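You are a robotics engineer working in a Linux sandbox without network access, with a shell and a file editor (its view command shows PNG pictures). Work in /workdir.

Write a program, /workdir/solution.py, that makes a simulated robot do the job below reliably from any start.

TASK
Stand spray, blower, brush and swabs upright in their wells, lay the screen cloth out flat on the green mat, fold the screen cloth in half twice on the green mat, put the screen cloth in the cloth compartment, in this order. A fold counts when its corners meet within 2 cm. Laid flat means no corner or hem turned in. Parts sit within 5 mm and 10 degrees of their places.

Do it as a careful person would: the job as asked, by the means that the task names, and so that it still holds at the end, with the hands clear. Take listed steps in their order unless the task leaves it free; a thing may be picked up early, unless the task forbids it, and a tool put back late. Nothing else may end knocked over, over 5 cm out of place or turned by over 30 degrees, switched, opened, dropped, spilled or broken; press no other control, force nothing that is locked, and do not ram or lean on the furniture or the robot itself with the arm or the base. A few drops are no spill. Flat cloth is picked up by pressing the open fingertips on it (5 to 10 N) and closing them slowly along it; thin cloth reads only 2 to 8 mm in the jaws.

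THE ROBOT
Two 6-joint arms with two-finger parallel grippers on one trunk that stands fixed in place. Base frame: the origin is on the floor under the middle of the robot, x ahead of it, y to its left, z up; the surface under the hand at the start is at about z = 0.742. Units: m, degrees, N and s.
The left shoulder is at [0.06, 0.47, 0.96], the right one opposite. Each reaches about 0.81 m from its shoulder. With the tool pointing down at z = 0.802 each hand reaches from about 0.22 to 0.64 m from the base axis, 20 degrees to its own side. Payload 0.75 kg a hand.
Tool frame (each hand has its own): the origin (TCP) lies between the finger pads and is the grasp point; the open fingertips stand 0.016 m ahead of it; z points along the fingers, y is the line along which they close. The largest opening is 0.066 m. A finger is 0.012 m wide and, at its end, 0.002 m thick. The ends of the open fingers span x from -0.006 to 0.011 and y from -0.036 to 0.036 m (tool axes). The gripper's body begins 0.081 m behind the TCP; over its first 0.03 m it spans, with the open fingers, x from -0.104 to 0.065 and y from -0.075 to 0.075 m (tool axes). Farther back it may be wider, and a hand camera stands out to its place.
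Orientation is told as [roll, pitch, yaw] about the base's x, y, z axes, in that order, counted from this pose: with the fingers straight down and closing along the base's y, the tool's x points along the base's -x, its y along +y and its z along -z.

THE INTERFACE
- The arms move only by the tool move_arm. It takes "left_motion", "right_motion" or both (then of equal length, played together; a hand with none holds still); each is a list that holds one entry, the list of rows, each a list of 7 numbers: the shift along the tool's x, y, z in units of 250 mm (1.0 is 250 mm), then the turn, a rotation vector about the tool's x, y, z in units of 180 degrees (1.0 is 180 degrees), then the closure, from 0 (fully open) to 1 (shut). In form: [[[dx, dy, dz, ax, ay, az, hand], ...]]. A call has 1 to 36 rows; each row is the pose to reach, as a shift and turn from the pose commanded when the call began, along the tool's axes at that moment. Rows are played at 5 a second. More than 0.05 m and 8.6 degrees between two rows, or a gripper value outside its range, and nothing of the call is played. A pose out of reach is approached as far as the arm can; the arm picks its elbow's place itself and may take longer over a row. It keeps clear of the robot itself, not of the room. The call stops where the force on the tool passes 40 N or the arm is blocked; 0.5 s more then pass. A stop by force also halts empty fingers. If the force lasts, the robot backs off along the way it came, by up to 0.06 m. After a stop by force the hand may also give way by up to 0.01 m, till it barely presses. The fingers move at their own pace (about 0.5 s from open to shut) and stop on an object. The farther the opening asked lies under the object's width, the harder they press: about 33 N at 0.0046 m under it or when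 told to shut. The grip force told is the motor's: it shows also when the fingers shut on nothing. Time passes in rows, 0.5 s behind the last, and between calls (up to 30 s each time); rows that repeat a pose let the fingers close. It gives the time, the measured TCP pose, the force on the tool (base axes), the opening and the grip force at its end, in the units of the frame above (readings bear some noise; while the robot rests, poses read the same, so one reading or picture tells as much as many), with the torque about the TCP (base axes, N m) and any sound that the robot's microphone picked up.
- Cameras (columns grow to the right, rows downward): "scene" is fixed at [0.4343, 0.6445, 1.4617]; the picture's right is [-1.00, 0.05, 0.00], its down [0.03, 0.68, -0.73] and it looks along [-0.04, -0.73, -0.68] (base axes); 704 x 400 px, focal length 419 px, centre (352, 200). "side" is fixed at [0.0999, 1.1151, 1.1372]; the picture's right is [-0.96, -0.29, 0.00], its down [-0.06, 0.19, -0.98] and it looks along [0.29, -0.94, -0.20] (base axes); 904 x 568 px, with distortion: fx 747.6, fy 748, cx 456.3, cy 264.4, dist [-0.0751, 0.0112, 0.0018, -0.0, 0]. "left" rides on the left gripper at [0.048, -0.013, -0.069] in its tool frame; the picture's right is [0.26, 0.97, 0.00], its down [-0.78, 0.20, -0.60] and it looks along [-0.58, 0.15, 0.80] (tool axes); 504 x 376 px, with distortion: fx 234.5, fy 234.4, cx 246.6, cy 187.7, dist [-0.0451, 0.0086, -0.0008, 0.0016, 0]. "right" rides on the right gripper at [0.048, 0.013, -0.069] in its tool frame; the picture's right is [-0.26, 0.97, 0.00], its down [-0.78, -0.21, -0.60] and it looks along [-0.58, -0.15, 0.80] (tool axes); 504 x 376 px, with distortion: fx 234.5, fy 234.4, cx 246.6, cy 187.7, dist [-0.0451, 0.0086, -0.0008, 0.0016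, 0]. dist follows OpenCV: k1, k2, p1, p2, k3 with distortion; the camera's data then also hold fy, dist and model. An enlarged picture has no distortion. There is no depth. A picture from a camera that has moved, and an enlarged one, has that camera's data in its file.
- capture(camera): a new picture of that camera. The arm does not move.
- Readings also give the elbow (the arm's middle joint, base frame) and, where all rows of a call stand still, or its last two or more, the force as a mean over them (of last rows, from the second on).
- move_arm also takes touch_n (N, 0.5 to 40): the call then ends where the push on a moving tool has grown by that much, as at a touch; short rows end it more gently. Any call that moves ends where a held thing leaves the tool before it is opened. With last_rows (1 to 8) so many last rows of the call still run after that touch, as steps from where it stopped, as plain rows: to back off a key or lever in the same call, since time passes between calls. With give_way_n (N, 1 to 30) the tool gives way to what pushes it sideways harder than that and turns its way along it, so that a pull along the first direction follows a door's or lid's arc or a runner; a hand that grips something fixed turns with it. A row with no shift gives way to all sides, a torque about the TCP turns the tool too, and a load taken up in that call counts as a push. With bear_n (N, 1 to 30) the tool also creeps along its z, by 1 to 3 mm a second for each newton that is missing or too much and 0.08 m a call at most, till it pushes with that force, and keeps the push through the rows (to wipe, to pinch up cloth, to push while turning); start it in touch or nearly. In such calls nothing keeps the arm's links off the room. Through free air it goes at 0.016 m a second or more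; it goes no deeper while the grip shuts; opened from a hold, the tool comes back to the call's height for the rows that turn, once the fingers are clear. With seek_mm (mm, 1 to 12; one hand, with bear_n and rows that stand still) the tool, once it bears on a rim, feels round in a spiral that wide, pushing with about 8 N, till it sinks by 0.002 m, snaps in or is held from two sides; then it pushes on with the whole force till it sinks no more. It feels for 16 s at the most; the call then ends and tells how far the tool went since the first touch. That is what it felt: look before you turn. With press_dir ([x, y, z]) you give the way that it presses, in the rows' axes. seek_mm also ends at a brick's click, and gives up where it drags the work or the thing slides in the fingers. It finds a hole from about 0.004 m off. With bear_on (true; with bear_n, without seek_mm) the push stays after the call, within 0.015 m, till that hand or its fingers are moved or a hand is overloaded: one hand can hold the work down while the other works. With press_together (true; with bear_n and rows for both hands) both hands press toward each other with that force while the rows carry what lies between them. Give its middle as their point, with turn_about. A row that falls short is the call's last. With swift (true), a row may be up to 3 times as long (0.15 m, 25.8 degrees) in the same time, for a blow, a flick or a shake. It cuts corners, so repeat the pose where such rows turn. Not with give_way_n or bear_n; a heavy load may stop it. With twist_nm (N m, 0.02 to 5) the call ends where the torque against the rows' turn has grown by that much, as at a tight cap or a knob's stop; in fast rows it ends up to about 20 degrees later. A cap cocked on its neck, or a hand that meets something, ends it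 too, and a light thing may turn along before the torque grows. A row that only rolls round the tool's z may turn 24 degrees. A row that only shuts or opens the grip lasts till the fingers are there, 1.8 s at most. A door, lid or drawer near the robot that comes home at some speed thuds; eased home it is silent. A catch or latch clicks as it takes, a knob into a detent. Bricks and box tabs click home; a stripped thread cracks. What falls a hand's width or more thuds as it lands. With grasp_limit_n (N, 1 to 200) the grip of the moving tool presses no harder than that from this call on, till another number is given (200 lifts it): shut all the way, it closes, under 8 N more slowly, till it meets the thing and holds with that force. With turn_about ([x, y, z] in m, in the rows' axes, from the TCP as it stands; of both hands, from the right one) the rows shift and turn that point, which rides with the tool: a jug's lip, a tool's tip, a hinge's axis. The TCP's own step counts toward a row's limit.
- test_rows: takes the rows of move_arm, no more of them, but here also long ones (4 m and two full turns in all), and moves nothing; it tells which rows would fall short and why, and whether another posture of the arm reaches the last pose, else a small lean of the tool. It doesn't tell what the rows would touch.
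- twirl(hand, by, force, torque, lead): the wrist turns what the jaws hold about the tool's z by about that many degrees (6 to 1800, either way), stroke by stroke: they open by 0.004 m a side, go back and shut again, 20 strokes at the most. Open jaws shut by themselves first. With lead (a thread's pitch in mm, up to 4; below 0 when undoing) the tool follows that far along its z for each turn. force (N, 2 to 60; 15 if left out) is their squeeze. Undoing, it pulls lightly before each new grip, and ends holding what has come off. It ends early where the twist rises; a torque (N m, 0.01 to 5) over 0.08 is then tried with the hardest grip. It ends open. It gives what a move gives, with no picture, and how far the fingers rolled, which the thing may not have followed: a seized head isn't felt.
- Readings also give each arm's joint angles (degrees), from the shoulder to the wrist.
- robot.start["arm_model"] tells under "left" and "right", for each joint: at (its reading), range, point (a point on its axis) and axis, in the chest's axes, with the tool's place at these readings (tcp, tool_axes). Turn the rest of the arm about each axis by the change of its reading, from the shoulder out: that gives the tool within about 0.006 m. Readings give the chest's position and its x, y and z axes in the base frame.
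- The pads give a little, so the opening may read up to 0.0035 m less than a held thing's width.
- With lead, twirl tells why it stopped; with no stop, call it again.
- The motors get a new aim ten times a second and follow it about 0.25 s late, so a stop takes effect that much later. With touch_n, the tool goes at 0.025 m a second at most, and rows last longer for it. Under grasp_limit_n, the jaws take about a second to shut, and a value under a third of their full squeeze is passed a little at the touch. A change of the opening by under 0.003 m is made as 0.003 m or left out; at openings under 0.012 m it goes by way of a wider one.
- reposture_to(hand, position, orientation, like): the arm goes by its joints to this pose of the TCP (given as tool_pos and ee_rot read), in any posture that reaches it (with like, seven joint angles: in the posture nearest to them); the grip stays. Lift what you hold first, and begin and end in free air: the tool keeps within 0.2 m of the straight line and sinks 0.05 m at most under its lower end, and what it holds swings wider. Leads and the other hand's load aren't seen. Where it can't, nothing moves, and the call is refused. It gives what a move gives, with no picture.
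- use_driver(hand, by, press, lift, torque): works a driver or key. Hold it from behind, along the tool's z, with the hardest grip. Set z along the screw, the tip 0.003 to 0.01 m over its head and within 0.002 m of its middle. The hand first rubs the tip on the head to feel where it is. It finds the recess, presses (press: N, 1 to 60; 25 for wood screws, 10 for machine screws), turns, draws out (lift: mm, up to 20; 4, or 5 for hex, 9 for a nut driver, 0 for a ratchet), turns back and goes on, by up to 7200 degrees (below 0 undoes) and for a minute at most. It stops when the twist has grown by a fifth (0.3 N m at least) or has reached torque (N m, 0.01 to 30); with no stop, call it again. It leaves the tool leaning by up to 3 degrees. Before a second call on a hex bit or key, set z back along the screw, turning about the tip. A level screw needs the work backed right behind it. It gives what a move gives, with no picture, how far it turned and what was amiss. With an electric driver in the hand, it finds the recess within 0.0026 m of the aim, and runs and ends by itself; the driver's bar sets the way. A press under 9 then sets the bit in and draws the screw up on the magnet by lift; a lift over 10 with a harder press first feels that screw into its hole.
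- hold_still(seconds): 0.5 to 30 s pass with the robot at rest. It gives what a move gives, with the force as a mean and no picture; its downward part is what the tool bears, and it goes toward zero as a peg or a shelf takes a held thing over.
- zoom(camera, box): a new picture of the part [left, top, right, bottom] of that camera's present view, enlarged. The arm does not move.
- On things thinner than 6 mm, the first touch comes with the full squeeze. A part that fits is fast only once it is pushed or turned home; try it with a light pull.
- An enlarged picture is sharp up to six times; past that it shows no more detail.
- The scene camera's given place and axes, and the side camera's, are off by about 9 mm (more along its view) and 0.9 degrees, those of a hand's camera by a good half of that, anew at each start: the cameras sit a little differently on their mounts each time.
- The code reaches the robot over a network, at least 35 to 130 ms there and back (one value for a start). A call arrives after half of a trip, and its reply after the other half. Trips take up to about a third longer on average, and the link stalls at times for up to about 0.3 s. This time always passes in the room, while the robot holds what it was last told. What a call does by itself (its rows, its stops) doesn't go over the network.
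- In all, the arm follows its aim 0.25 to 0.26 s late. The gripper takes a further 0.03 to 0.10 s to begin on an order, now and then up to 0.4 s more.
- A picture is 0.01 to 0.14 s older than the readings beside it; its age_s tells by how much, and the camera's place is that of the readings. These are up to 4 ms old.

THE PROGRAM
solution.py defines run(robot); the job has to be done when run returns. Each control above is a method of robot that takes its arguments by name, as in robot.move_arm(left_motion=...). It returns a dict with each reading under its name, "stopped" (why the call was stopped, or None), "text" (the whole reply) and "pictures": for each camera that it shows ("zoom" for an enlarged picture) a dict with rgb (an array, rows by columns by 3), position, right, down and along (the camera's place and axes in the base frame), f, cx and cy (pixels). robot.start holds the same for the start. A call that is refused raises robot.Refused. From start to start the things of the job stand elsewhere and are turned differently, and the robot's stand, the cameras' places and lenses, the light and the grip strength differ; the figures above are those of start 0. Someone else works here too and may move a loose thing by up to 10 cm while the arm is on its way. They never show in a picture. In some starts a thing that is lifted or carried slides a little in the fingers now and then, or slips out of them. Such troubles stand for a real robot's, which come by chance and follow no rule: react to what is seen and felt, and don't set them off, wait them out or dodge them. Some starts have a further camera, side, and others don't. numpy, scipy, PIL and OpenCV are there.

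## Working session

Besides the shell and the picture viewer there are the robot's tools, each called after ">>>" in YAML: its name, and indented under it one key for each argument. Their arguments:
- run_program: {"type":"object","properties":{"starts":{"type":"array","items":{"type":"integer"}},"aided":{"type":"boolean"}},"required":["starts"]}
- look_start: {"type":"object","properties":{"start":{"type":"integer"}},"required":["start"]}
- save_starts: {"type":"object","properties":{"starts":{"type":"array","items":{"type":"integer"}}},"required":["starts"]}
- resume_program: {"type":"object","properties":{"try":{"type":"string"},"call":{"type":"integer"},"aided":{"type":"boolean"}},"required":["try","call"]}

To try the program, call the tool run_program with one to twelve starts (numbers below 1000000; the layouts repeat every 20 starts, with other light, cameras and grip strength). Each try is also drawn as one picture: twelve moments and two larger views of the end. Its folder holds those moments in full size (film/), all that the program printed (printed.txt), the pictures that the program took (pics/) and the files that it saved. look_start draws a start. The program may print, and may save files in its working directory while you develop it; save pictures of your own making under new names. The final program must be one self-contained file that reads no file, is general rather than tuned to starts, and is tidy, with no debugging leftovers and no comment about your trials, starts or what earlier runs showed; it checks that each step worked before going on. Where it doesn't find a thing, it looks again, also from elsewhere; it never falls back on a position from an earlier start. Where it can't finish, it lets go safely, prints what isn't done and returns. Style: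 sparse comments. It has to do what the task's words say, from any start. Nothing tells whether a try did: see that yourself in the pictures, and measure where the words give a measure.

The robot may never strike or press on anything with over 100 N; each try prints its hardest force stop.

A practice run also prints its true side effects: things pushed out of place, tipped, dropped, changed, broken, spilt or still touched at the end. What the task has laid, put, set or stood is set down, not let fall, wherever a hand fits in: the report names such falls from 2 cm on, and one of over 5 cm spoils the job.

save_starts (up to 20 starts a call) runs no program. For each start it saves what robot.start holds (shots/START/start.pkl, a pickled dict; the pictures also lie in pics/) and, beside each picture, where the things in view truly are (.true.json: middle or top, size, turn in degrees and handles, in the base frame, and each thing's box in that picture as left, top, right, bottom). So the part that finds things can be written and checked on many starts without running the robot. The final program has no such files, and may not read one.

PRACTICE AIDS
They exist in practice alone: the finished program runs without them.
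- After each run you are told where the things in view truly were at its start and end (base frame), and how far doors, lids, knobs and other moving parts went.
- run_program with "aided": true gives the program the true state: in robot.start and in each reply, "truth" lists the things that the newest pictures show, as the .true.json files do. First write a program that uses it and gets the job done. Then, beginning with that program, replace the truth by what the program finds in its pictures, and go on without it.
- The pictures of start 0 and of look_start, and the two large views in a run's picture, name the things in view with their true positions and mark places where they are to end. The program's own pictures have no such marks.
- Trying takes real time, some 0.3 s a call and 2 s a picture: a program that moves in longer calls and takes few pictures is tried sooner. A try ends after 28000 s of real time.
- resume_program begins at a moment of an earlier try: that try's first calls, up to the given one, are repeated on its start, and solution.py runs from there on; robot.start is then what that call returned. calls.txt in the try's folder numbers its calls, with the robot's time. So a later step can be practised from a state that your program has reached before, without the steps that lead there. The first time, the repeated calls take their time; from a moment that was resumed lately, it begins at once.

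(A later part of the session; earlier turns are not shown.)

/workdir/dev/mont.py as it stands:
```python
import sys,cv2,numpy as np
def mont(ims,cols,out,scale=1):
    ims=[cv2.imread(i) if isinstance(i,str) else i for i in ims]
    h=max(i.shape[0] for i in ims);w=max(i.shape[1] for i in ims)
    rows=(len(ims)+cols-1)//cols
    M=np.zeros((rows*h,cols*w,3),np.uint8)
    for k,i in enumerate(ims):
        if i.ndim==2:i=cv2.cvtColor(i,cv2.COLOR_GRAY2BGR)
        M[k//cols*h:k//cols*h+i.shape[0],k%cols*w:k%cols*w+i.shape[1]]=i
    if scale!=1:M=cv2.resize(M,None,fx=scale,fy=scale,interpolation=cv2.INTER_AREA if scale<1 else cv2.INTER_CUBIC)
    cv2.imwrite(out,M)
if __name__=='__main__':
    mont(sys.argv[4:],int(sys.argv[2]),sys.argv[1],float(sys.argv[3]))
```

View /workdir/view/a.png

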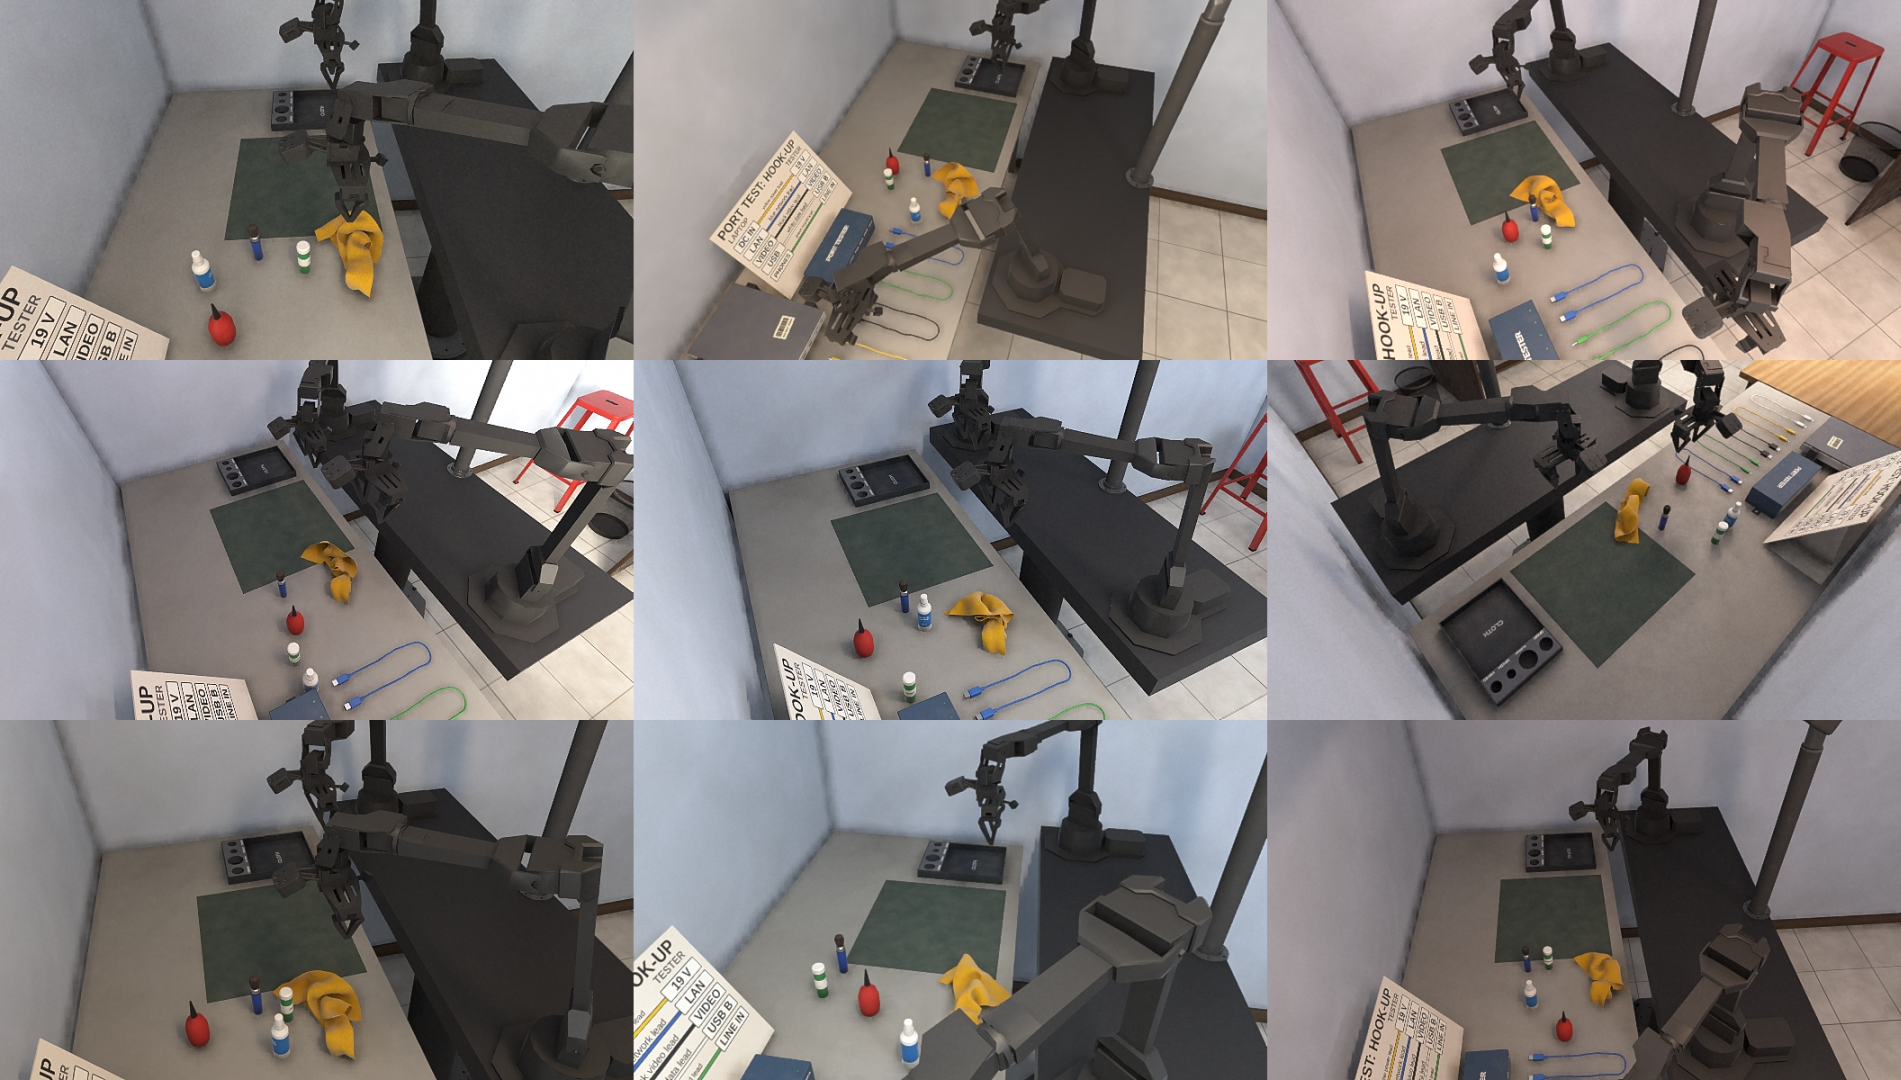

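View /workdir/view/b.png

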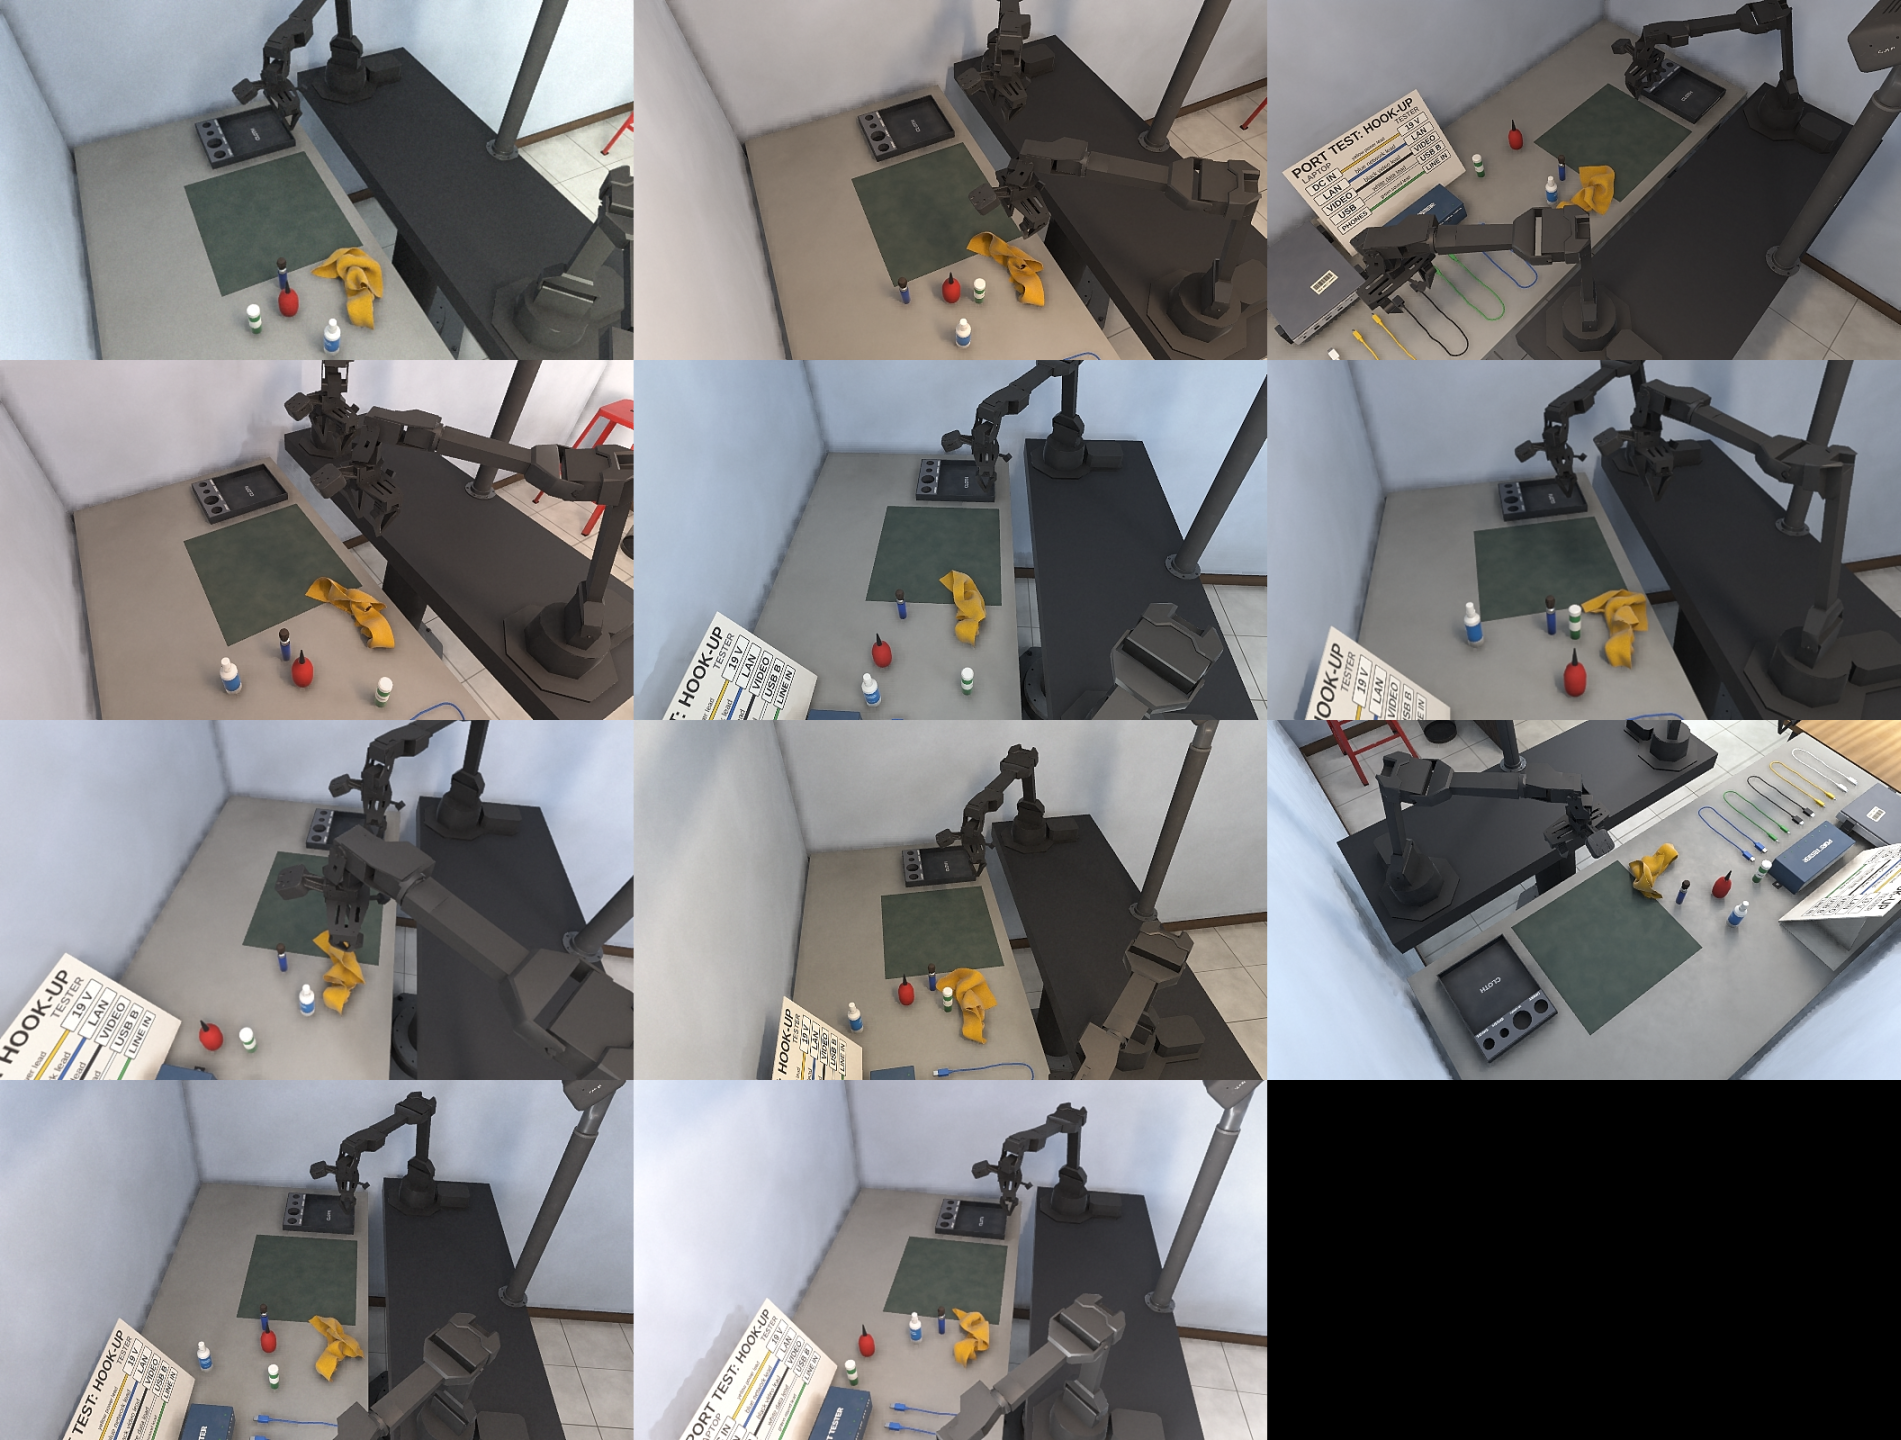

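```bash
cd /workdir; cat > solution.py <<'E'
import time, os, numpy as np
def run(robot):
    print(os.getcwd(), os.listdir('.'), os.cpu_count())
    def T(name,f,**k):
        t=time.time(); r=f(**k); print('==',name,round(time.time()-t,2),list(r.keys()),list(r.get('pictures',{}).keys())); print(r['text'][:1500]); return r
    r=T('zoom',robot.zoom,camera='scene',box=[290,85,400,160])
    print({k:(v if k!='rgb' else v.shape) for k,v in r['pictures']['zoom'].items()})
    r=T('zoom',robot.zoom,camera='scene',box=[320,220,440,340])
    print({k:(v if k!='rgb' else v.shape) for k,v in r['pictures']['zoom'].items()})
    r=T('zoom',robot.zoom,camera='side',box=[230,280,450,430])
    rows=[[-0.1*i/10/0.25,-0.25*i/10/0.25,0.08*i/10/.25,0,0,0,0] for i in range(1,11)]
    r=T('test',robot.test_rows,right_motion=[rows])
    r=T('move',robot.move_arm,right_motion=[rows])
    r=T('cap',robot.capture,camera='right')
    r=T('zoom',robot.zoom,camera='right',box=[130,0,380,190])
    print({k:(v if k!='rgb' else v.shape) for k,v in r['pictures']['zoom'].items()})
    r=T('hold',robot.hold_still,seconds=5)
    r=T('rep',robot.reposture_to,hand='left',position=[0.35,0.15,0.95],orientation=[0,0,-40])
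    r=T('cap',robot.capture,camera='left')
    r=T('move',robot.move_arm,left_motion=[[[0,0,0,0,0,0,1]]])
    r=T('cap',robot.capture,camera='left')
    print(r.get('truth'))
E
```

```text
(no output)
```

>>> run_program:
  starts: [0]
  aided: true

```text
start 0: the program ran to its end; ended at 11 s after 12 calls; force stops 0; side effects: none; picture: runs/002_start0/film.png
truly, at the start (base frame, m): spray bottle middle [0.667, 0.201, 0.799], turned -78.0 degrees; air blower middle [0.616, 0.315, 0.802], turned 141.0 degrees; dust brush middle [0.564, 0.133, 0.795], turned -72.0 degrees; swab tube middle [0.46, 0.172, 0.784], turned -87.0 degrees; screen cloth middle [0.347, 0.143, 0.762], its own corners [[0.318, 0.245, 0.741], [0.346, 0.139, 0.741], [0.427, 0.106, 0.752], [0.297, 0.167, 0.741]], 21% lying open; green mat top [0.46, -0.12, 0.742], turned 90.0 degrees; cloth compartment top [0.386, -0.455, 0.744], turned -90.0 degrees; network lead middle [0.376, 0.45, 0.743]; network plug middle [0.512, 0.421, 0.747], turned -90.0 degrees; kit case middle [0.42, -0.455, 0.754], turned -90.0 degrees; network plug middle [0.512, 0.479, 0.747], turned -90.0 degrees; sound plug middle [0.513, 0.546, 0.745], turned -90.0 degrees; sound lead middle [0.376, 0.575, 0.743]
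truly, at the end (base frame, m): spray bottle middle [0.667, 0.201, 0.799], turned -78.0 degrees; air blower middle [0.616, 0.315, 0.802], turned 141.0 degrees; dust brush middle [0.564, 0.133, 0.795], turned -72.0 degrees; swab tube middle [0.46, 0.172, 0.784], turned -87.0 degrees; screen cloth middle [0.347, 0.143, 0.762], its own corners [[0.318, 0.245, 0.741], [0.346, 0.139, 0.741], [0.427, 0.106, 0.752], [0.297, 0.167, 0.741]], 21% lying open; green mat top [0.46, -0.12, 0.742], turned 90.0 degrees; cloth compartment top [0.386, -0.455, 0.744], turned -90.0 degrees; kit case middle [0.42, -0.455, 0.754], turned -90.0 degrees; network lead middle [0.376, 0.45, 0.743]; network plug middle [0.512, 0.421, 0.747], turned -90.0 degrees; network plug middle [0.512, 0.479, 0.747], turned -90.0 degrees
8]
left_contact_force: [-2.3, 3.2, 1.6]
left_mean force: [0.27, 0.51, 3.69]
left_ft_torque: [-0.18, -0.1, 0.0]
left_finger_gap: 0.0
left_finger_force: 25.7
left_joint angles: [47.8, 16.9, 0.0, 89.1, -0.2, 74.4, 8.0]
left_elbow: [0.157, 0.363, 1.2299]
right_tool_pos: [0.4713, -0.4374, 0.9373]
right_ee_rot: [0.4, 0.4, 0.1]
right_contact_force: [-9.4, -0.8, 0.5]
right_mean force: [-9.23, -0.16, 0.14]
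right_ft_torque: [-0.05, 0.15, 0.01]
right_finger_gap: 0.066
right_finger_force: 0.0
right_joint angles: [4.3, 14.1, 0.0, 95.3, 0.4, 71.0, 4.0]
right_elbow: [0.1899, -0.4601, 1.2371]
left joints allow a turn about the tool's z of: [180.0, -160.0]
chest position: [-0.0, 0.0001, 0.9599]
chest axes: [[1.0, 0.0, 0.0], [0.0, 1.0, 0.0], [0.0, 0.0, 1.0]]
== cap 0.51 ['stopped', 'text', 'taken', 'truth', 'pictures'] ['left']
taken
[{'name': 'spray bottle', 'centre': [0.667, 0.201, 0.799], 'size': [0.034, 0.034, 0.118], 'yaw': -78.0, 'tilt': 0, 'foot_top_z': [0.74, 0.858]}, {'name': 'air blower', 'centre': [0.616, 0.315, 0.802], 'size': [0.046, 0.046, 0.125], 'yaw': 141.0, 'tilt': 0, 'foot_top_z': [0.74, 0.865]}, {'name': 'dust brush', 'centre': [0.564, 0.133, 0.795], 'size': [0.023, 0.023, 0.111], 'yaw': -72.0, 'tilt': 0, 'foot_top_z': [0.74, 0.851]}, {'name': 'swab tube', 'centre': [0.46, 0.172, 0.784], 'size': [0.028, 0.028, 0.088], 'yaw': -87.0, 'tilt': 0, 'foot_top_z': [0.74, 0.828]}, {'name': 'screen cloth', 'centre': [0.347, 0.143, 0.762], 'corners': [[0.318, 0.245, 0.741], [0.356, 0.049, 0.774], [0.434, 0.079, 0.757], [0.33, 0.258, 0.763]], 'top_z': 0.809, 'own_corners': [[0.318, 0.245, 0.741], [0.346, 0.139, 0.741], [0.427, 0.106, 0.752], [0.297, 0.167, 0.741]], 'lies_open': 0.21}, {'name': 'green mat', 'top': [0.46, -0.12, 0.742], 'size': [0.396, 0.376], 'yaw': 90.0}, {'name': 'cloth compartment', 'top': [0.386, -0.455, 0.744], 'size': [0.196, 0.194], 'yaw': -90.0}, {'name': 'kit case', 'centre': [0.42, -0.455, 0.754], 'size': [0.204, 0.27, 0.028], 'yaw': -90.0, 'tilt': 0, 'foot_top_z': [0.74, 0.768]}, {'name': 'network lead', 'centre': [0.376, 0.45, 0.743], 'corners': [[0.287, 0.477, 0.742], [0.286, 0.43, 0.742], [0.489, 0.421, 0.747], [0.489, 0.479, 0.747]], 'top_z':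 0.748}, {'name': 'network plug', 'centre': [0.512, 0.421, 0.747], 'size': [0.016, 0.014, 0.051], 'yaw': -90.0, 'tilt': 90, 'foot_top_z': [0.74, 0.754]}, {'name': 'network plug', 'centre': [0.512, 0.479, 0.747], 'size': [0.016, 0.014, 0.051], 'yaw': -90.0, 'tilt': 90, 'foot_top_z': [0.74, 0.754]}]
```

```bash
cd /workdir; ls -R runs/002_start0; cat runs/002_start0/calls.txt | cut -c1-200; grep -v -E '^(chest|left_elbow|right_elbow)' runs/002_start0/printed.txt | cut -c1-600 | head -90
```

```text
runs/002_start0:
calls.txt
film
film.png
pics
printed.txt
solution.py

runs/002_start0/film:
00_0s.png
01_0s.png
02_0s.png
03_8s.png
04_8s.png
05_8s.png
06_8s.png
07_8s.png
08_8s.png
09_11s.png
10_11s.png
11_11s.png

runs/002_start0/pics:
000_left.json
000_left.png
000_right.json
000_right.png
000_scene.json
000_scene.png
000_side.json
000_side.png
001_zoom.json
001_zoom.png
002_zoom.json
002_zoom.png
003_zoom.json
003_zoom.png
006_right.json
006_right.png
007_zoom.json
007_zoom.png
011_left.json
011_left.png
013_left.json
013_left.png
1 0.1 s zoom
2 0.1 s zoom
3 0.2 s zoom
4 0.2 s test_rows
5 2.8 s move_arm
6 2.8 s capture
7 2.9 s zoom
8 8.4 s hold_still
9 9.6 s reposture_to
10 9.6 s capture
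11 10.8 s move_arm
12 10.8 s capture
/workdir/runs/002_start0 ['.link', 'solution.py', 'printed.txt', 'pics'] 2
== zoom 0.61 ['stopped', 'text', '5.33 times; it has an f, cx and cy of its own', 'truth', 'pictures'] ['zoom']
5.33 times; it has an f, cx and cy of its own
{'position': array([0.4343, 0.6445, 1.4617]), 'right': array([-0.9989,  0.0479,  0.    ]), 'down': array([ 0.0325,  0.6787, -0.7337]), 'along': array([-0.0351, -0.7328, -0.6795]), 'f': 2233.3, 'cx': 389.3, 'cy': 613.3, 'age_s': 0.076, 'rgb': (400, 704, 3)}
== zoom 0.47 ['stopped', 'text', '3.33 times; it has an f, cx and cy of its own', 'truth', 'pictures'] ['zoom']
3.33 times; it has an f, cx and cy of its own
{'position': array([0.4343, 0.6445, 1.4617]), 'right': array([-0.9989,  0.0479,  0.    ]), 'down': array([ 0.0325,  0.6787, -0.7337]), 'along': array([-0.0351, -0.7328, -0.6795]), 'f': 1395.8, 'cx': 258.7, 'cy': -66.7, 'age_s': 0.093, 'rgb': (400, 704, 3)}
== zoom 0.94 ['stopped', 'text', '3.77 times; it has an f, cx and cy of its own', 'truth', 'pictures'] ['zoom']
3.77 times; it has an f, cx and cy of its own
== test 0.1 ['stopped', 'text', 'every row is in reach', 'truth', 'pictures'] []
every row is in reach
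== move 1.48 ['stopped', 'text', 'time_s', 'left_tool_pos', 'left_ee_rot', 'left_contact_force', 'left_ft_torque', 'left_finger_gap', 'left_finger_force', 'left_joint angles', 'left_elbow', 'right_tool_pos', 'right_ee_rot', 'right_contact_force', 'right_ft_torque', 'right_finger_gap', 'right_finger_force', 'right_joint angles', 'right_elbow', "right joints allow a turn about the tool's z of", 'chest position', 'chest axes', 'truth', 'pictures'] []
time_s: 2.8
left_tool_pos: [0.3719, 0.1917, 0.9747]
left_ee_rot: [0.6, 0.5, -0.1]
left_contact_force: [-0.3, 1.5, -1.2]
left_ft_torque: [-0.15, -0.07, 0.0]
left_finger_gap: 0.066
left_finger_force: 0.1
left_joint angles: [41.8, 13.4, 0.0, 88.8, -0.1, 78.6, 41.7]
right_tool_pos: [0.4688, -0.4367, 0.9366]
right_ee_rot: [0.3, 0.7, 0.2]
right_contact_force: [-13.6, -1.2, -0.6]
right_ft_torque: [-0.13, 0.35, 0.0]
right_finger_gap: 0.066
right_finger_force: 0.1
right_joint angles: [4.5, 13.9, 0.0, 95.7, 0.4, 71.1, 4.1]
right joints allow a turn about the tool's z of: [170.0, -180.0]
== cap 0.58 ['stopped', 'text', 'taken', 'truth', 'pictures'] ['right']
taken
== zoom 0.57 ['stopped', 'text', '1.91 times; it has an f, cx and cy of its own', 'truth', 'pictures'] ['zoom']
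1.91 times; it has an f, cx and cy of its own
{'position': array([ 0.4221, -0.4245,  1.0064]), 'right': array([0.2533, 0.9673, 0.0015]), 'down': array([ 0.7842, -0.2063,  0.5852]), 'along': array([ 0.5665, -0.1471, -0.8108]), 'f': 448.1, 'cx': 236.2, 'cy': 371.7, 'age_s': 0.063, 'rgb': (376, 504, 3)}
== hold 2.69 ['stopped', 'text', 'time_s', 'left_tool_pos', 'left_ee_rot', 'left_contact_force', 'left_mean force', 'left_ft_torque', 'left_finger_gap', 'left_finger_force', 'left_joint angles', 'left_elbow', 'right_tool_pos', 'right_ee_rot', 'right_contact_force', 'right_mean force', 'right_ft_torque', 'right_finger_gap', 'right_finger_force', 'right_joint angles', 'right_elbow', 'chest position', 'chest axes', 'truth', 'pictures'] []
time_s: 8.4
left_tool_pos: [0.3717, 0.1916, 0.9747]
left_ee_rot: [0.7, 0.5, -0.1]
left_contact_force: [-0.1, -0.2, -0.2]
left_mean force: [-0.44, 1.0, -0.32]
left_ft_torque: [-0.12, -0.06, 0.0]
left_finger_gap: 0.066
left_finger_force: 0.0
left_joint angles: [41.9, 13.4, 0.0, 88.8, -0.1, 78.6, 41.7]
right_tool_pos: [0.4707, -0.4374, 0.9371]
right_ee_rot: [0.4, 0.4, 0.2]
right_contact_force: [-10.8, -0.2, -0.8]
right_mean force: [-11.98, -0.34, -0.53]
right_ft_torque: [-0.12, 0.2, 0.02]
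right_finger_gap: 0.066
right_finger_force: 0.0
right_joint angles: [4.3, 14.0, 0.0, 95.4, 0.4, 71.0, 4.0]
== rep 0.89 ['stopped', 'text', 'time_s', 'left_tool_pos', 'left_ee_rot', 'left_contact_force', 'left_ft_torque', 'left_finger_gap', 'left_finger_force', 'left_joint angles', 'left_elbow', 'right_tool_pos', 'right_ee_rot', 'right_contact_force', 'right_ft_torque', 'right_finger_gap', 'right_finger_force', 'right_joint angles', 'right_elbow', 'chest position', 'chest axes', 'truth', 'pictures'] []
time_s: 9.6
left_tool_pos: [0.3499, 0.1513, 0.9484]
left_ee_rot: [0.0, 0.6, -39.3]
left_contact_force: [1.6, -0.5, 4.6]
left_ft_torque: [0.17, 0.29, 0.05]
left_finger_gap: 0.066
left_finger_force: 0.1
left_joint angles: [47.7, 16.9, 0.0, 88.9, 0.1, 74.8, 8.3]
right_tool_pos: [0.471, -0.4374, 0.9372]
right_ee_rot: [0.4, 0.4, 0.1]
right_contact_force: [-9.7, -1.0, 1.1]
right_ft_torque: [-0.1, 0.19, -0.02]
right_finger_gap: 0.066
right_finger_force: 0.1
right_joint angles: [4.3, 14.0, 0.0, 95.3, 0.4, 71.0, 4.0]
== cap 0.67 ['stopped', 'text', 'taken', 'truth', 'pictures'] ['left']
taken
== move 0.58 ['stopped', 'text', 'time_s', 'left_tool_pos', 'left_ee_rot', 'left_contact_force', 'left_mean force', 'left_ft_torque', 'left_finger_gap', 'left_finger_force', 'left_joint angles', 'left_elbow', 'right_tool_pos', 'right_ee_rot', 'right_contact_force', 'right_mean force', 'right_ft_torque', 'right_finger_gap', 'right_finger_force', 'right_joint angles', 'right_elbow', "left joints allow a turn about the tool's z of", 'chest position', 'chest axes', 'truth', 'pictures'] []
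time_s: 10.8
left_tool_pos: [0.3501, 0.1507, 0.9469]
left_ee_rot: [0.2, 0.4, -39.8]
left_contact_force: [-2.3, 3.2, 1.6]
left_mean force: [0.27, 0.51, 3.69]
left_ft_torque: [-0.18, -0.1, 0.0]
left_finger_gap: 0.0
left_finger_force: 25.7
left_joint angles: [47.8, 16.9, 0.0, 89.1, -0.2, 74.4, 8.0]
right_tool_pos: [0.4713, -0.4374, 0.9373]
right_ee_rot: [0.4, 0.4, 0.1]
right_contact_force: [-9.4, -0.8, 0.5]
right_mean force: [-9.23, -0.16, 0.14]
right_ft_torque: [-0.05, 0.15, 0.01]
right_finger_gap: 0.066
right_finger_force: 0.0
right_joint angles: [4.3, 14.1, 0.0, 95.3, 0.4, 71.0, 4.0]
left joints allow a turn about the tool's z of: [180.0, -160.0]
== cap 0.51 ['stopped', 'text', 'taken', 'truth', 'pictures'] ['left']
taken
```

```bash
cd /workdir; P=runs/002_start0/pics; python3 dev/mont.py view/a.png 3 0.9 $P/001_zoom.png $P/002_zoom.png $P/003_zoom.png $P/006_right.png $P/007_zoom.png $P/011_left.png $P/013_left.png; grep -A22 '== move 0.58' runs/002_start0/printed.txt | head -3; cat $P/006_right.json
```

```text
== move 0.58 ['stopped', 'text', 'time_s', 'left_tool_pos', 'left_ee_rot', 'left_contact_force', 'left_mean force', 'left_ft_torque', 'left_finger_gap', 'left_finger_force', 'left_joint angles', 'left_elbow', 'right_tool_pos', 'right_ee_rot', 'right_contact_force', 'right_mean force', 'right_ft_torque', 'right_finger_gap', 'right_finger_force', 'right_joint angles', 'right_elbow', "left joints allow a turn about the tool's z of", 'chest position', 'chest axes', 'truth', 'pictures'] []
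time_s: 10.8
left_tool_pos: [0.3501, 0.1507, 0.9469]
{"position": [0.4221, -0.4243, 1.0064], "right": [0.2532, 0.9674, 0.0014], "down": [0.7842, -0.2061, 0.5852], "along": [0.5665, -0.1471, -0.8108], "f": 234.5, "cx": 246.6, "cy": 187.7, "fy": 234.4, "dist": [-0.0451, 0.0086, -0.0008, 0.0016, 0], "model": "radial", "age_s": 0.08}
```

View /workdir/view/a.png

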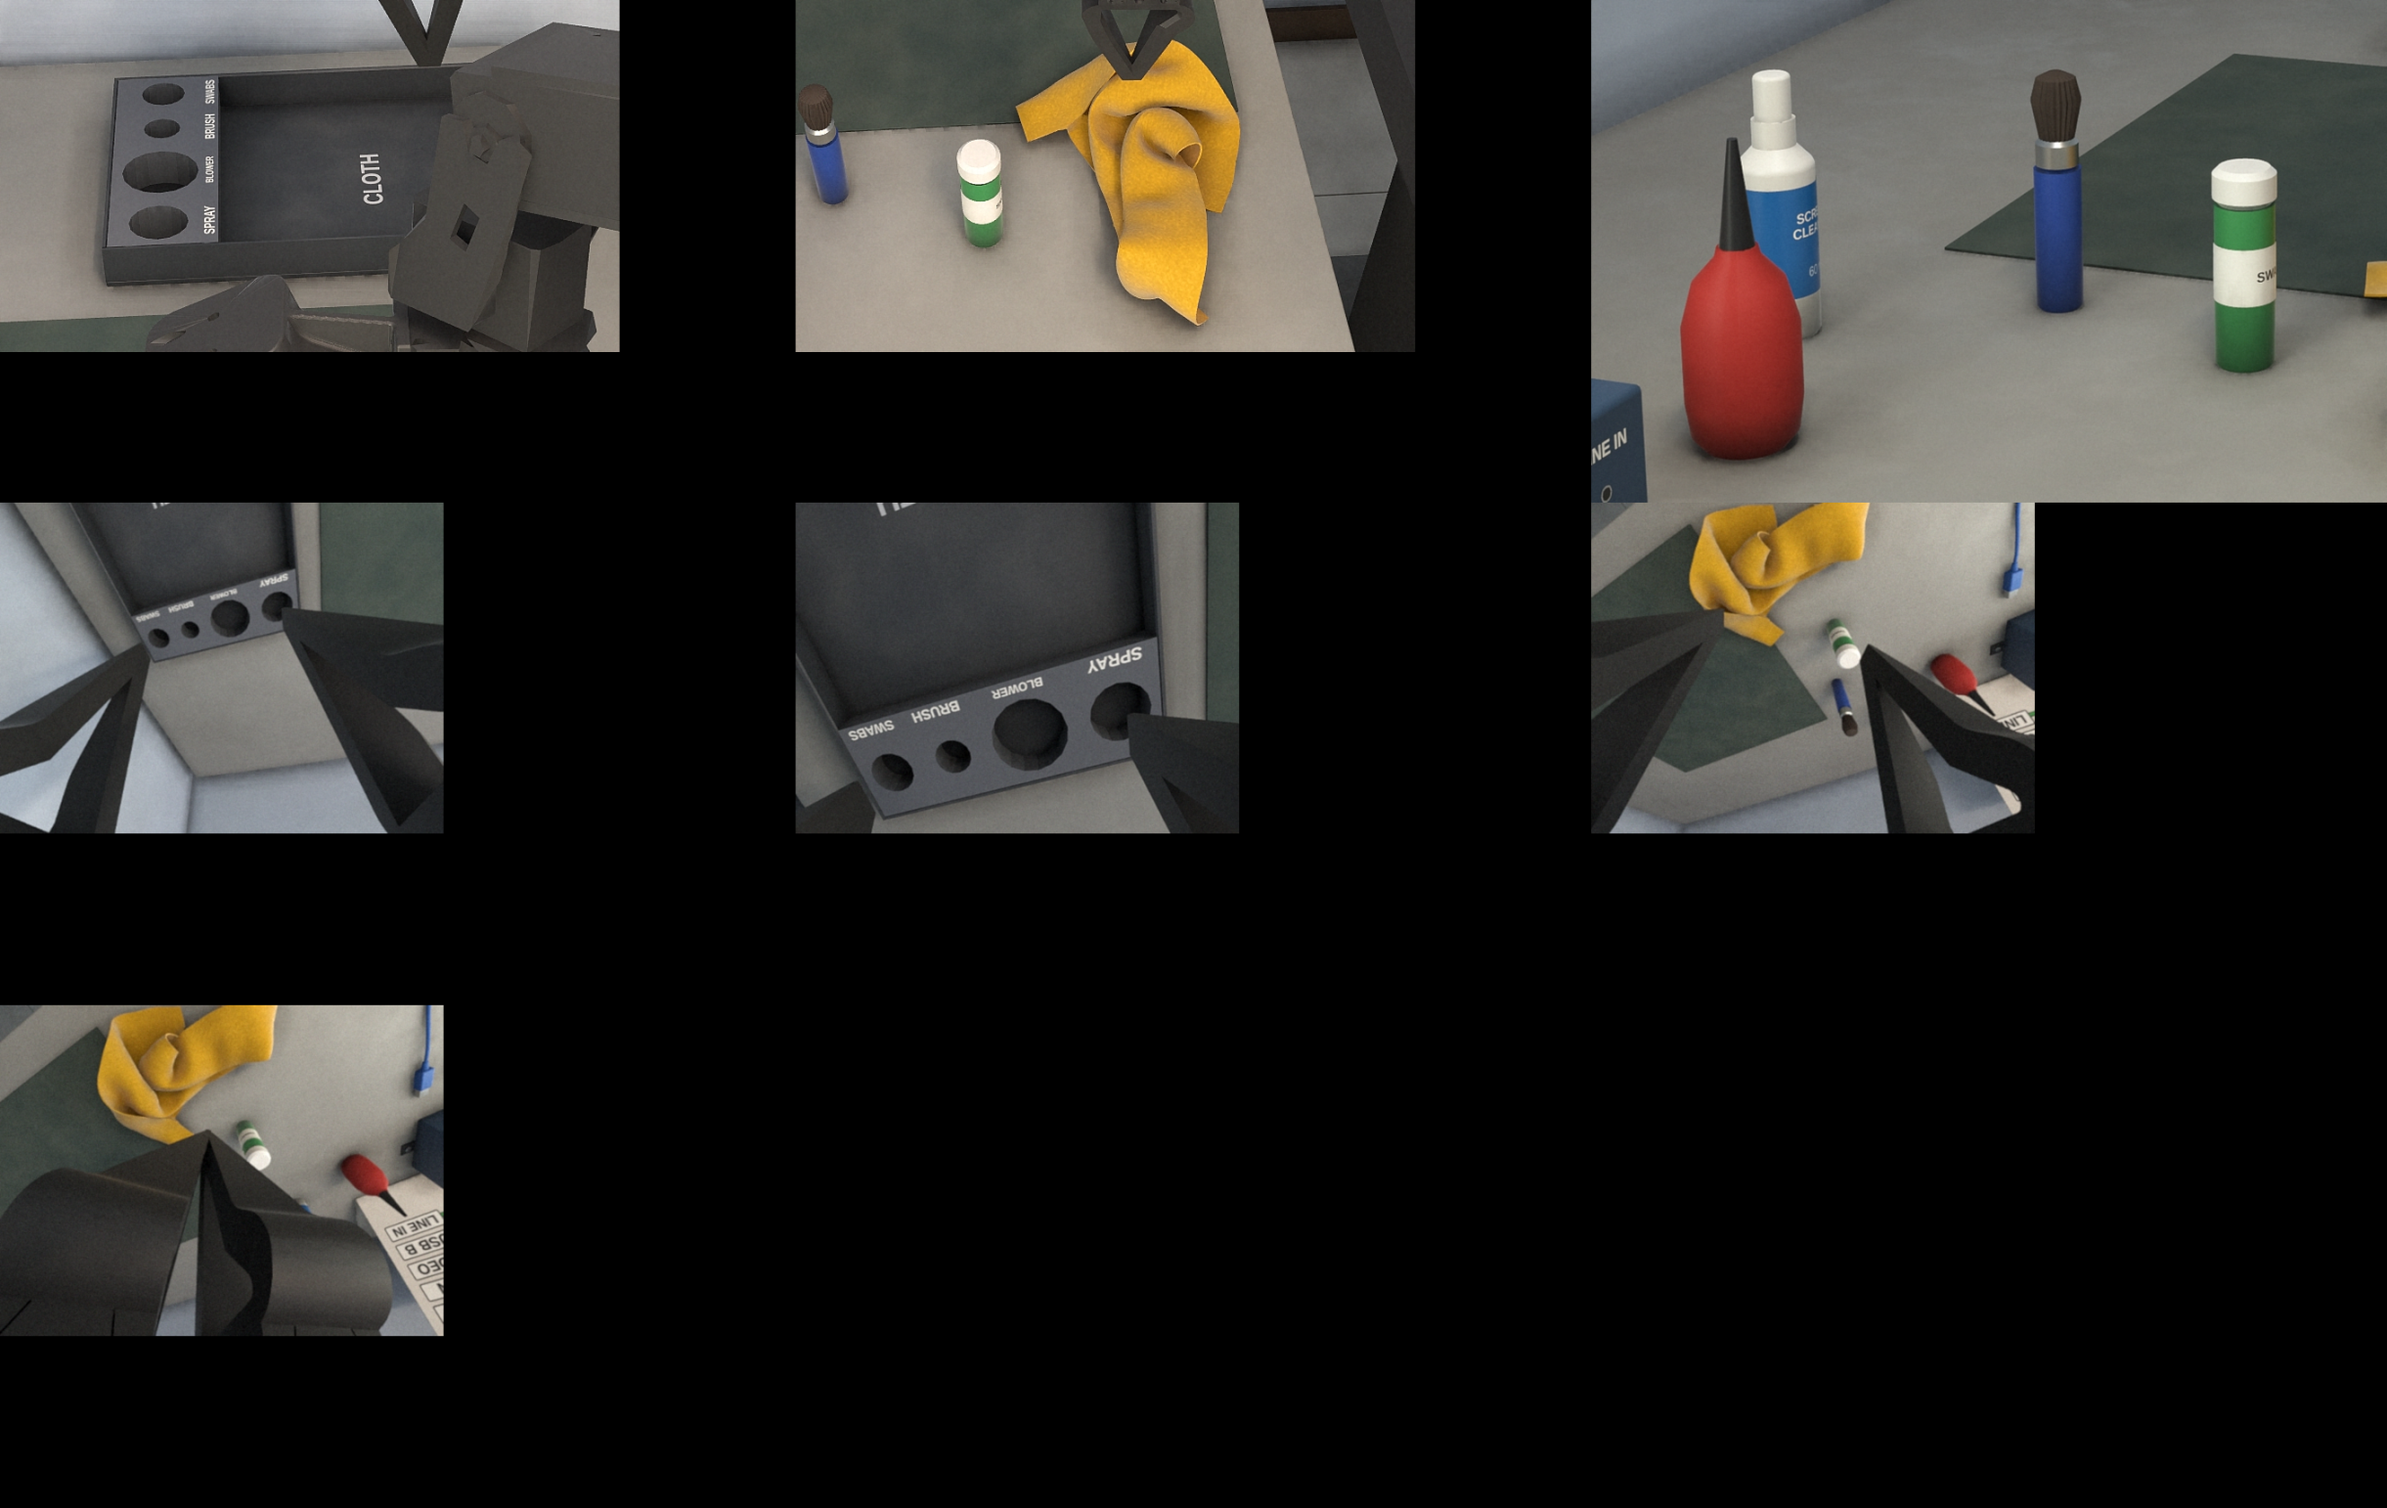

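```bash
cd /workdir
cat > dev/base0.py <<'E'
import numpy as np, cv2, pickle, time
from scipy.spatial.transform import Rotation as Rot
DOWN=np.diag([-1.,1.,-1.])
def rotv(v): return Rot.from_rotvec(v).as_matrix()
def logR(R): return Rot.from_matrix(R).as_rotvec()
def rz(d): return rotv([0,0,np.radians(d)])
def ori(heading,lean=0,spin=0):
    return rz(heading)@rotv([0,-np.radians(lean),0])@rz(spin)@DOWN
def read_pose(r,s):
    return np.array(r[s+'_tool_pos']),Rot.from_euler('xyz',r[s+'_ee_rot'],degrees=True).as_matrix()@DOWN
SH={'left':np.array([.06,.47,.96]),'right':np.array([.06,-.47,.96])}
def radial(s,p): return np.degrees(np.arctan2(p[1]-SH[s][1],p[0]-SH[s][0]))
def reach(s,p,R): return np.linalg.norm(np.array(p)-.1997*R[:,2]-SH[s])
class Bot:
    def __init__(s,robot):
        s.r=robot; s.last=robot.start
        s.cmd={h:read_pose(s.last,h) for h in SH}; s.grip={h:float(np.clip(1-s.last[h+'_finger_gap']/.066,0,1)) for h in SH}
    def go(s,left=None,right=None,step=.04,turn=7,n=None,**kw):
        tg={h:t for h,t in (('left',left),('right',right)) if t is not None}
        tg={h:(np.array(t[0],float) if t[0] is not None else s.cmd[h][0],t[1] if t[1] is not None else s.cmd[h][1],t[2] if len(t)>2 else s.grip[h]) for h,t in tg.items()}
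        N=n or max(1,*[int(np.ceil(max(np.linalg.norm(t[0]-s.cmd[h][0])/step,np.degrees(np.linalg.norm(logR(s.cmd[h][1].T@t[1])))/turn))) for h,t in tg.items()])
        P={h:[(s.cmd[h][0]+(t[0]-s.cmd[h][0])*k/N,s.cmd[h][1]@rotv(logR(s.cmd[h][1].T@t[1])*k/N),s.grip[h]+(t[2]-s.grip[h])*k/N) for k in range(1,N+1)] for h,t in tg.items()}
        return s.play(P,**kw)
    def play(s,P,**kw):
        N=len(next(iter(P.values())))
        for a in range(0,N,36):
            m={}
            for h,path in P.items():
                p0,R0=s.cmd[h]
                m[h+'_motion']=[[[*map(float,R0.T@(p-p0)/.25),*map(float,logR(R0.T@R)/np.pi),float(np.clip(g,0,1))] for p,R,g in path[a:a+36]]]
            r=s.last=s.r.move_arm(**m,**kw)
            for h,path in P.items():
                e=path[a:a+36][-1]; s.cmd[h]=e[:2]; s.grip[h]=e[2]
            if r['stopped'] or 'bear_n' in kw:
                for h in P: s.cmd[h]=read_pose(r,h)
            if r['stopped']:
                print('stopped:',r['stopped']); break
        return r
    def pic(s,c): return s.r.capture(camera=c)['pictures'][c]
    def zoom(s,c,b): return s.r.zoom(camera=c,box=[int(v) for v in b])['pictures']['zoom']
E
cat > solution.py <<'E'
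import sys; sys.path.insert(0,'/workdir/dev')
from base0 import *
def run(robot):
    b=Bot(robot); rng=np.random.default_rng(1); log=[]
    park={'left':([.3,.42,1.05],ori(-10)),'right':([.3,-.5,1.05],ori(0))}
    b.go(left=park['left'],right=park['right'])
    sc=[b.pic('scene')]
    for h in ('right','left'):
        n=0
        while n<36:
            if h=='right': p=np.array([rng.uniform(.25,.55),rng.uniform(-.5,.0),rng.uniform(.83,1.08)])
            else: p=np.array([rng.uniform(.25,.55),rng.uniform(-.1,.35),rng.uniform(.83,1.08)])
            if p[1]>-.05 and p[2]<.93: continue
            hd=radial(h,p); aim=np.degrees(np.arctan2(-.12-p[1],.48-p[0]))
            sp=(aim-hd+180)%360-180+rng.uniform(-20,20)
            if abs(sp)>125: continue
            R=rz(rng.uniform(-15,15))@ori(hd,rng.uniform(-20,40),sp)
            if not .3<reach(h,p,R)<.59: continue
            b.go(**{h:((b.cmd[h][0]+p)/2+[0,0,.03],ori(radial(h,(b.cmd[h][0]+p)/2),20,0))})
            r=b.go(**{h:(p,R)})
            r2=robot.hold_still(seconds=.5)
            log.append(dict(h=h,cmd=(p,R),r0={k:v for k,v in r.items() if k!='pictures'},r={k:v for k,v in r2.items() if k!='pictures'},pic=b.pic(h)))
            n+=1
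        b.go(**{h:park[h]})
    pickle.dump(dict(log=log,start=robot.start,sc=sc),open('cal.pkl','wb'))
E
```

```text
(no output)
```

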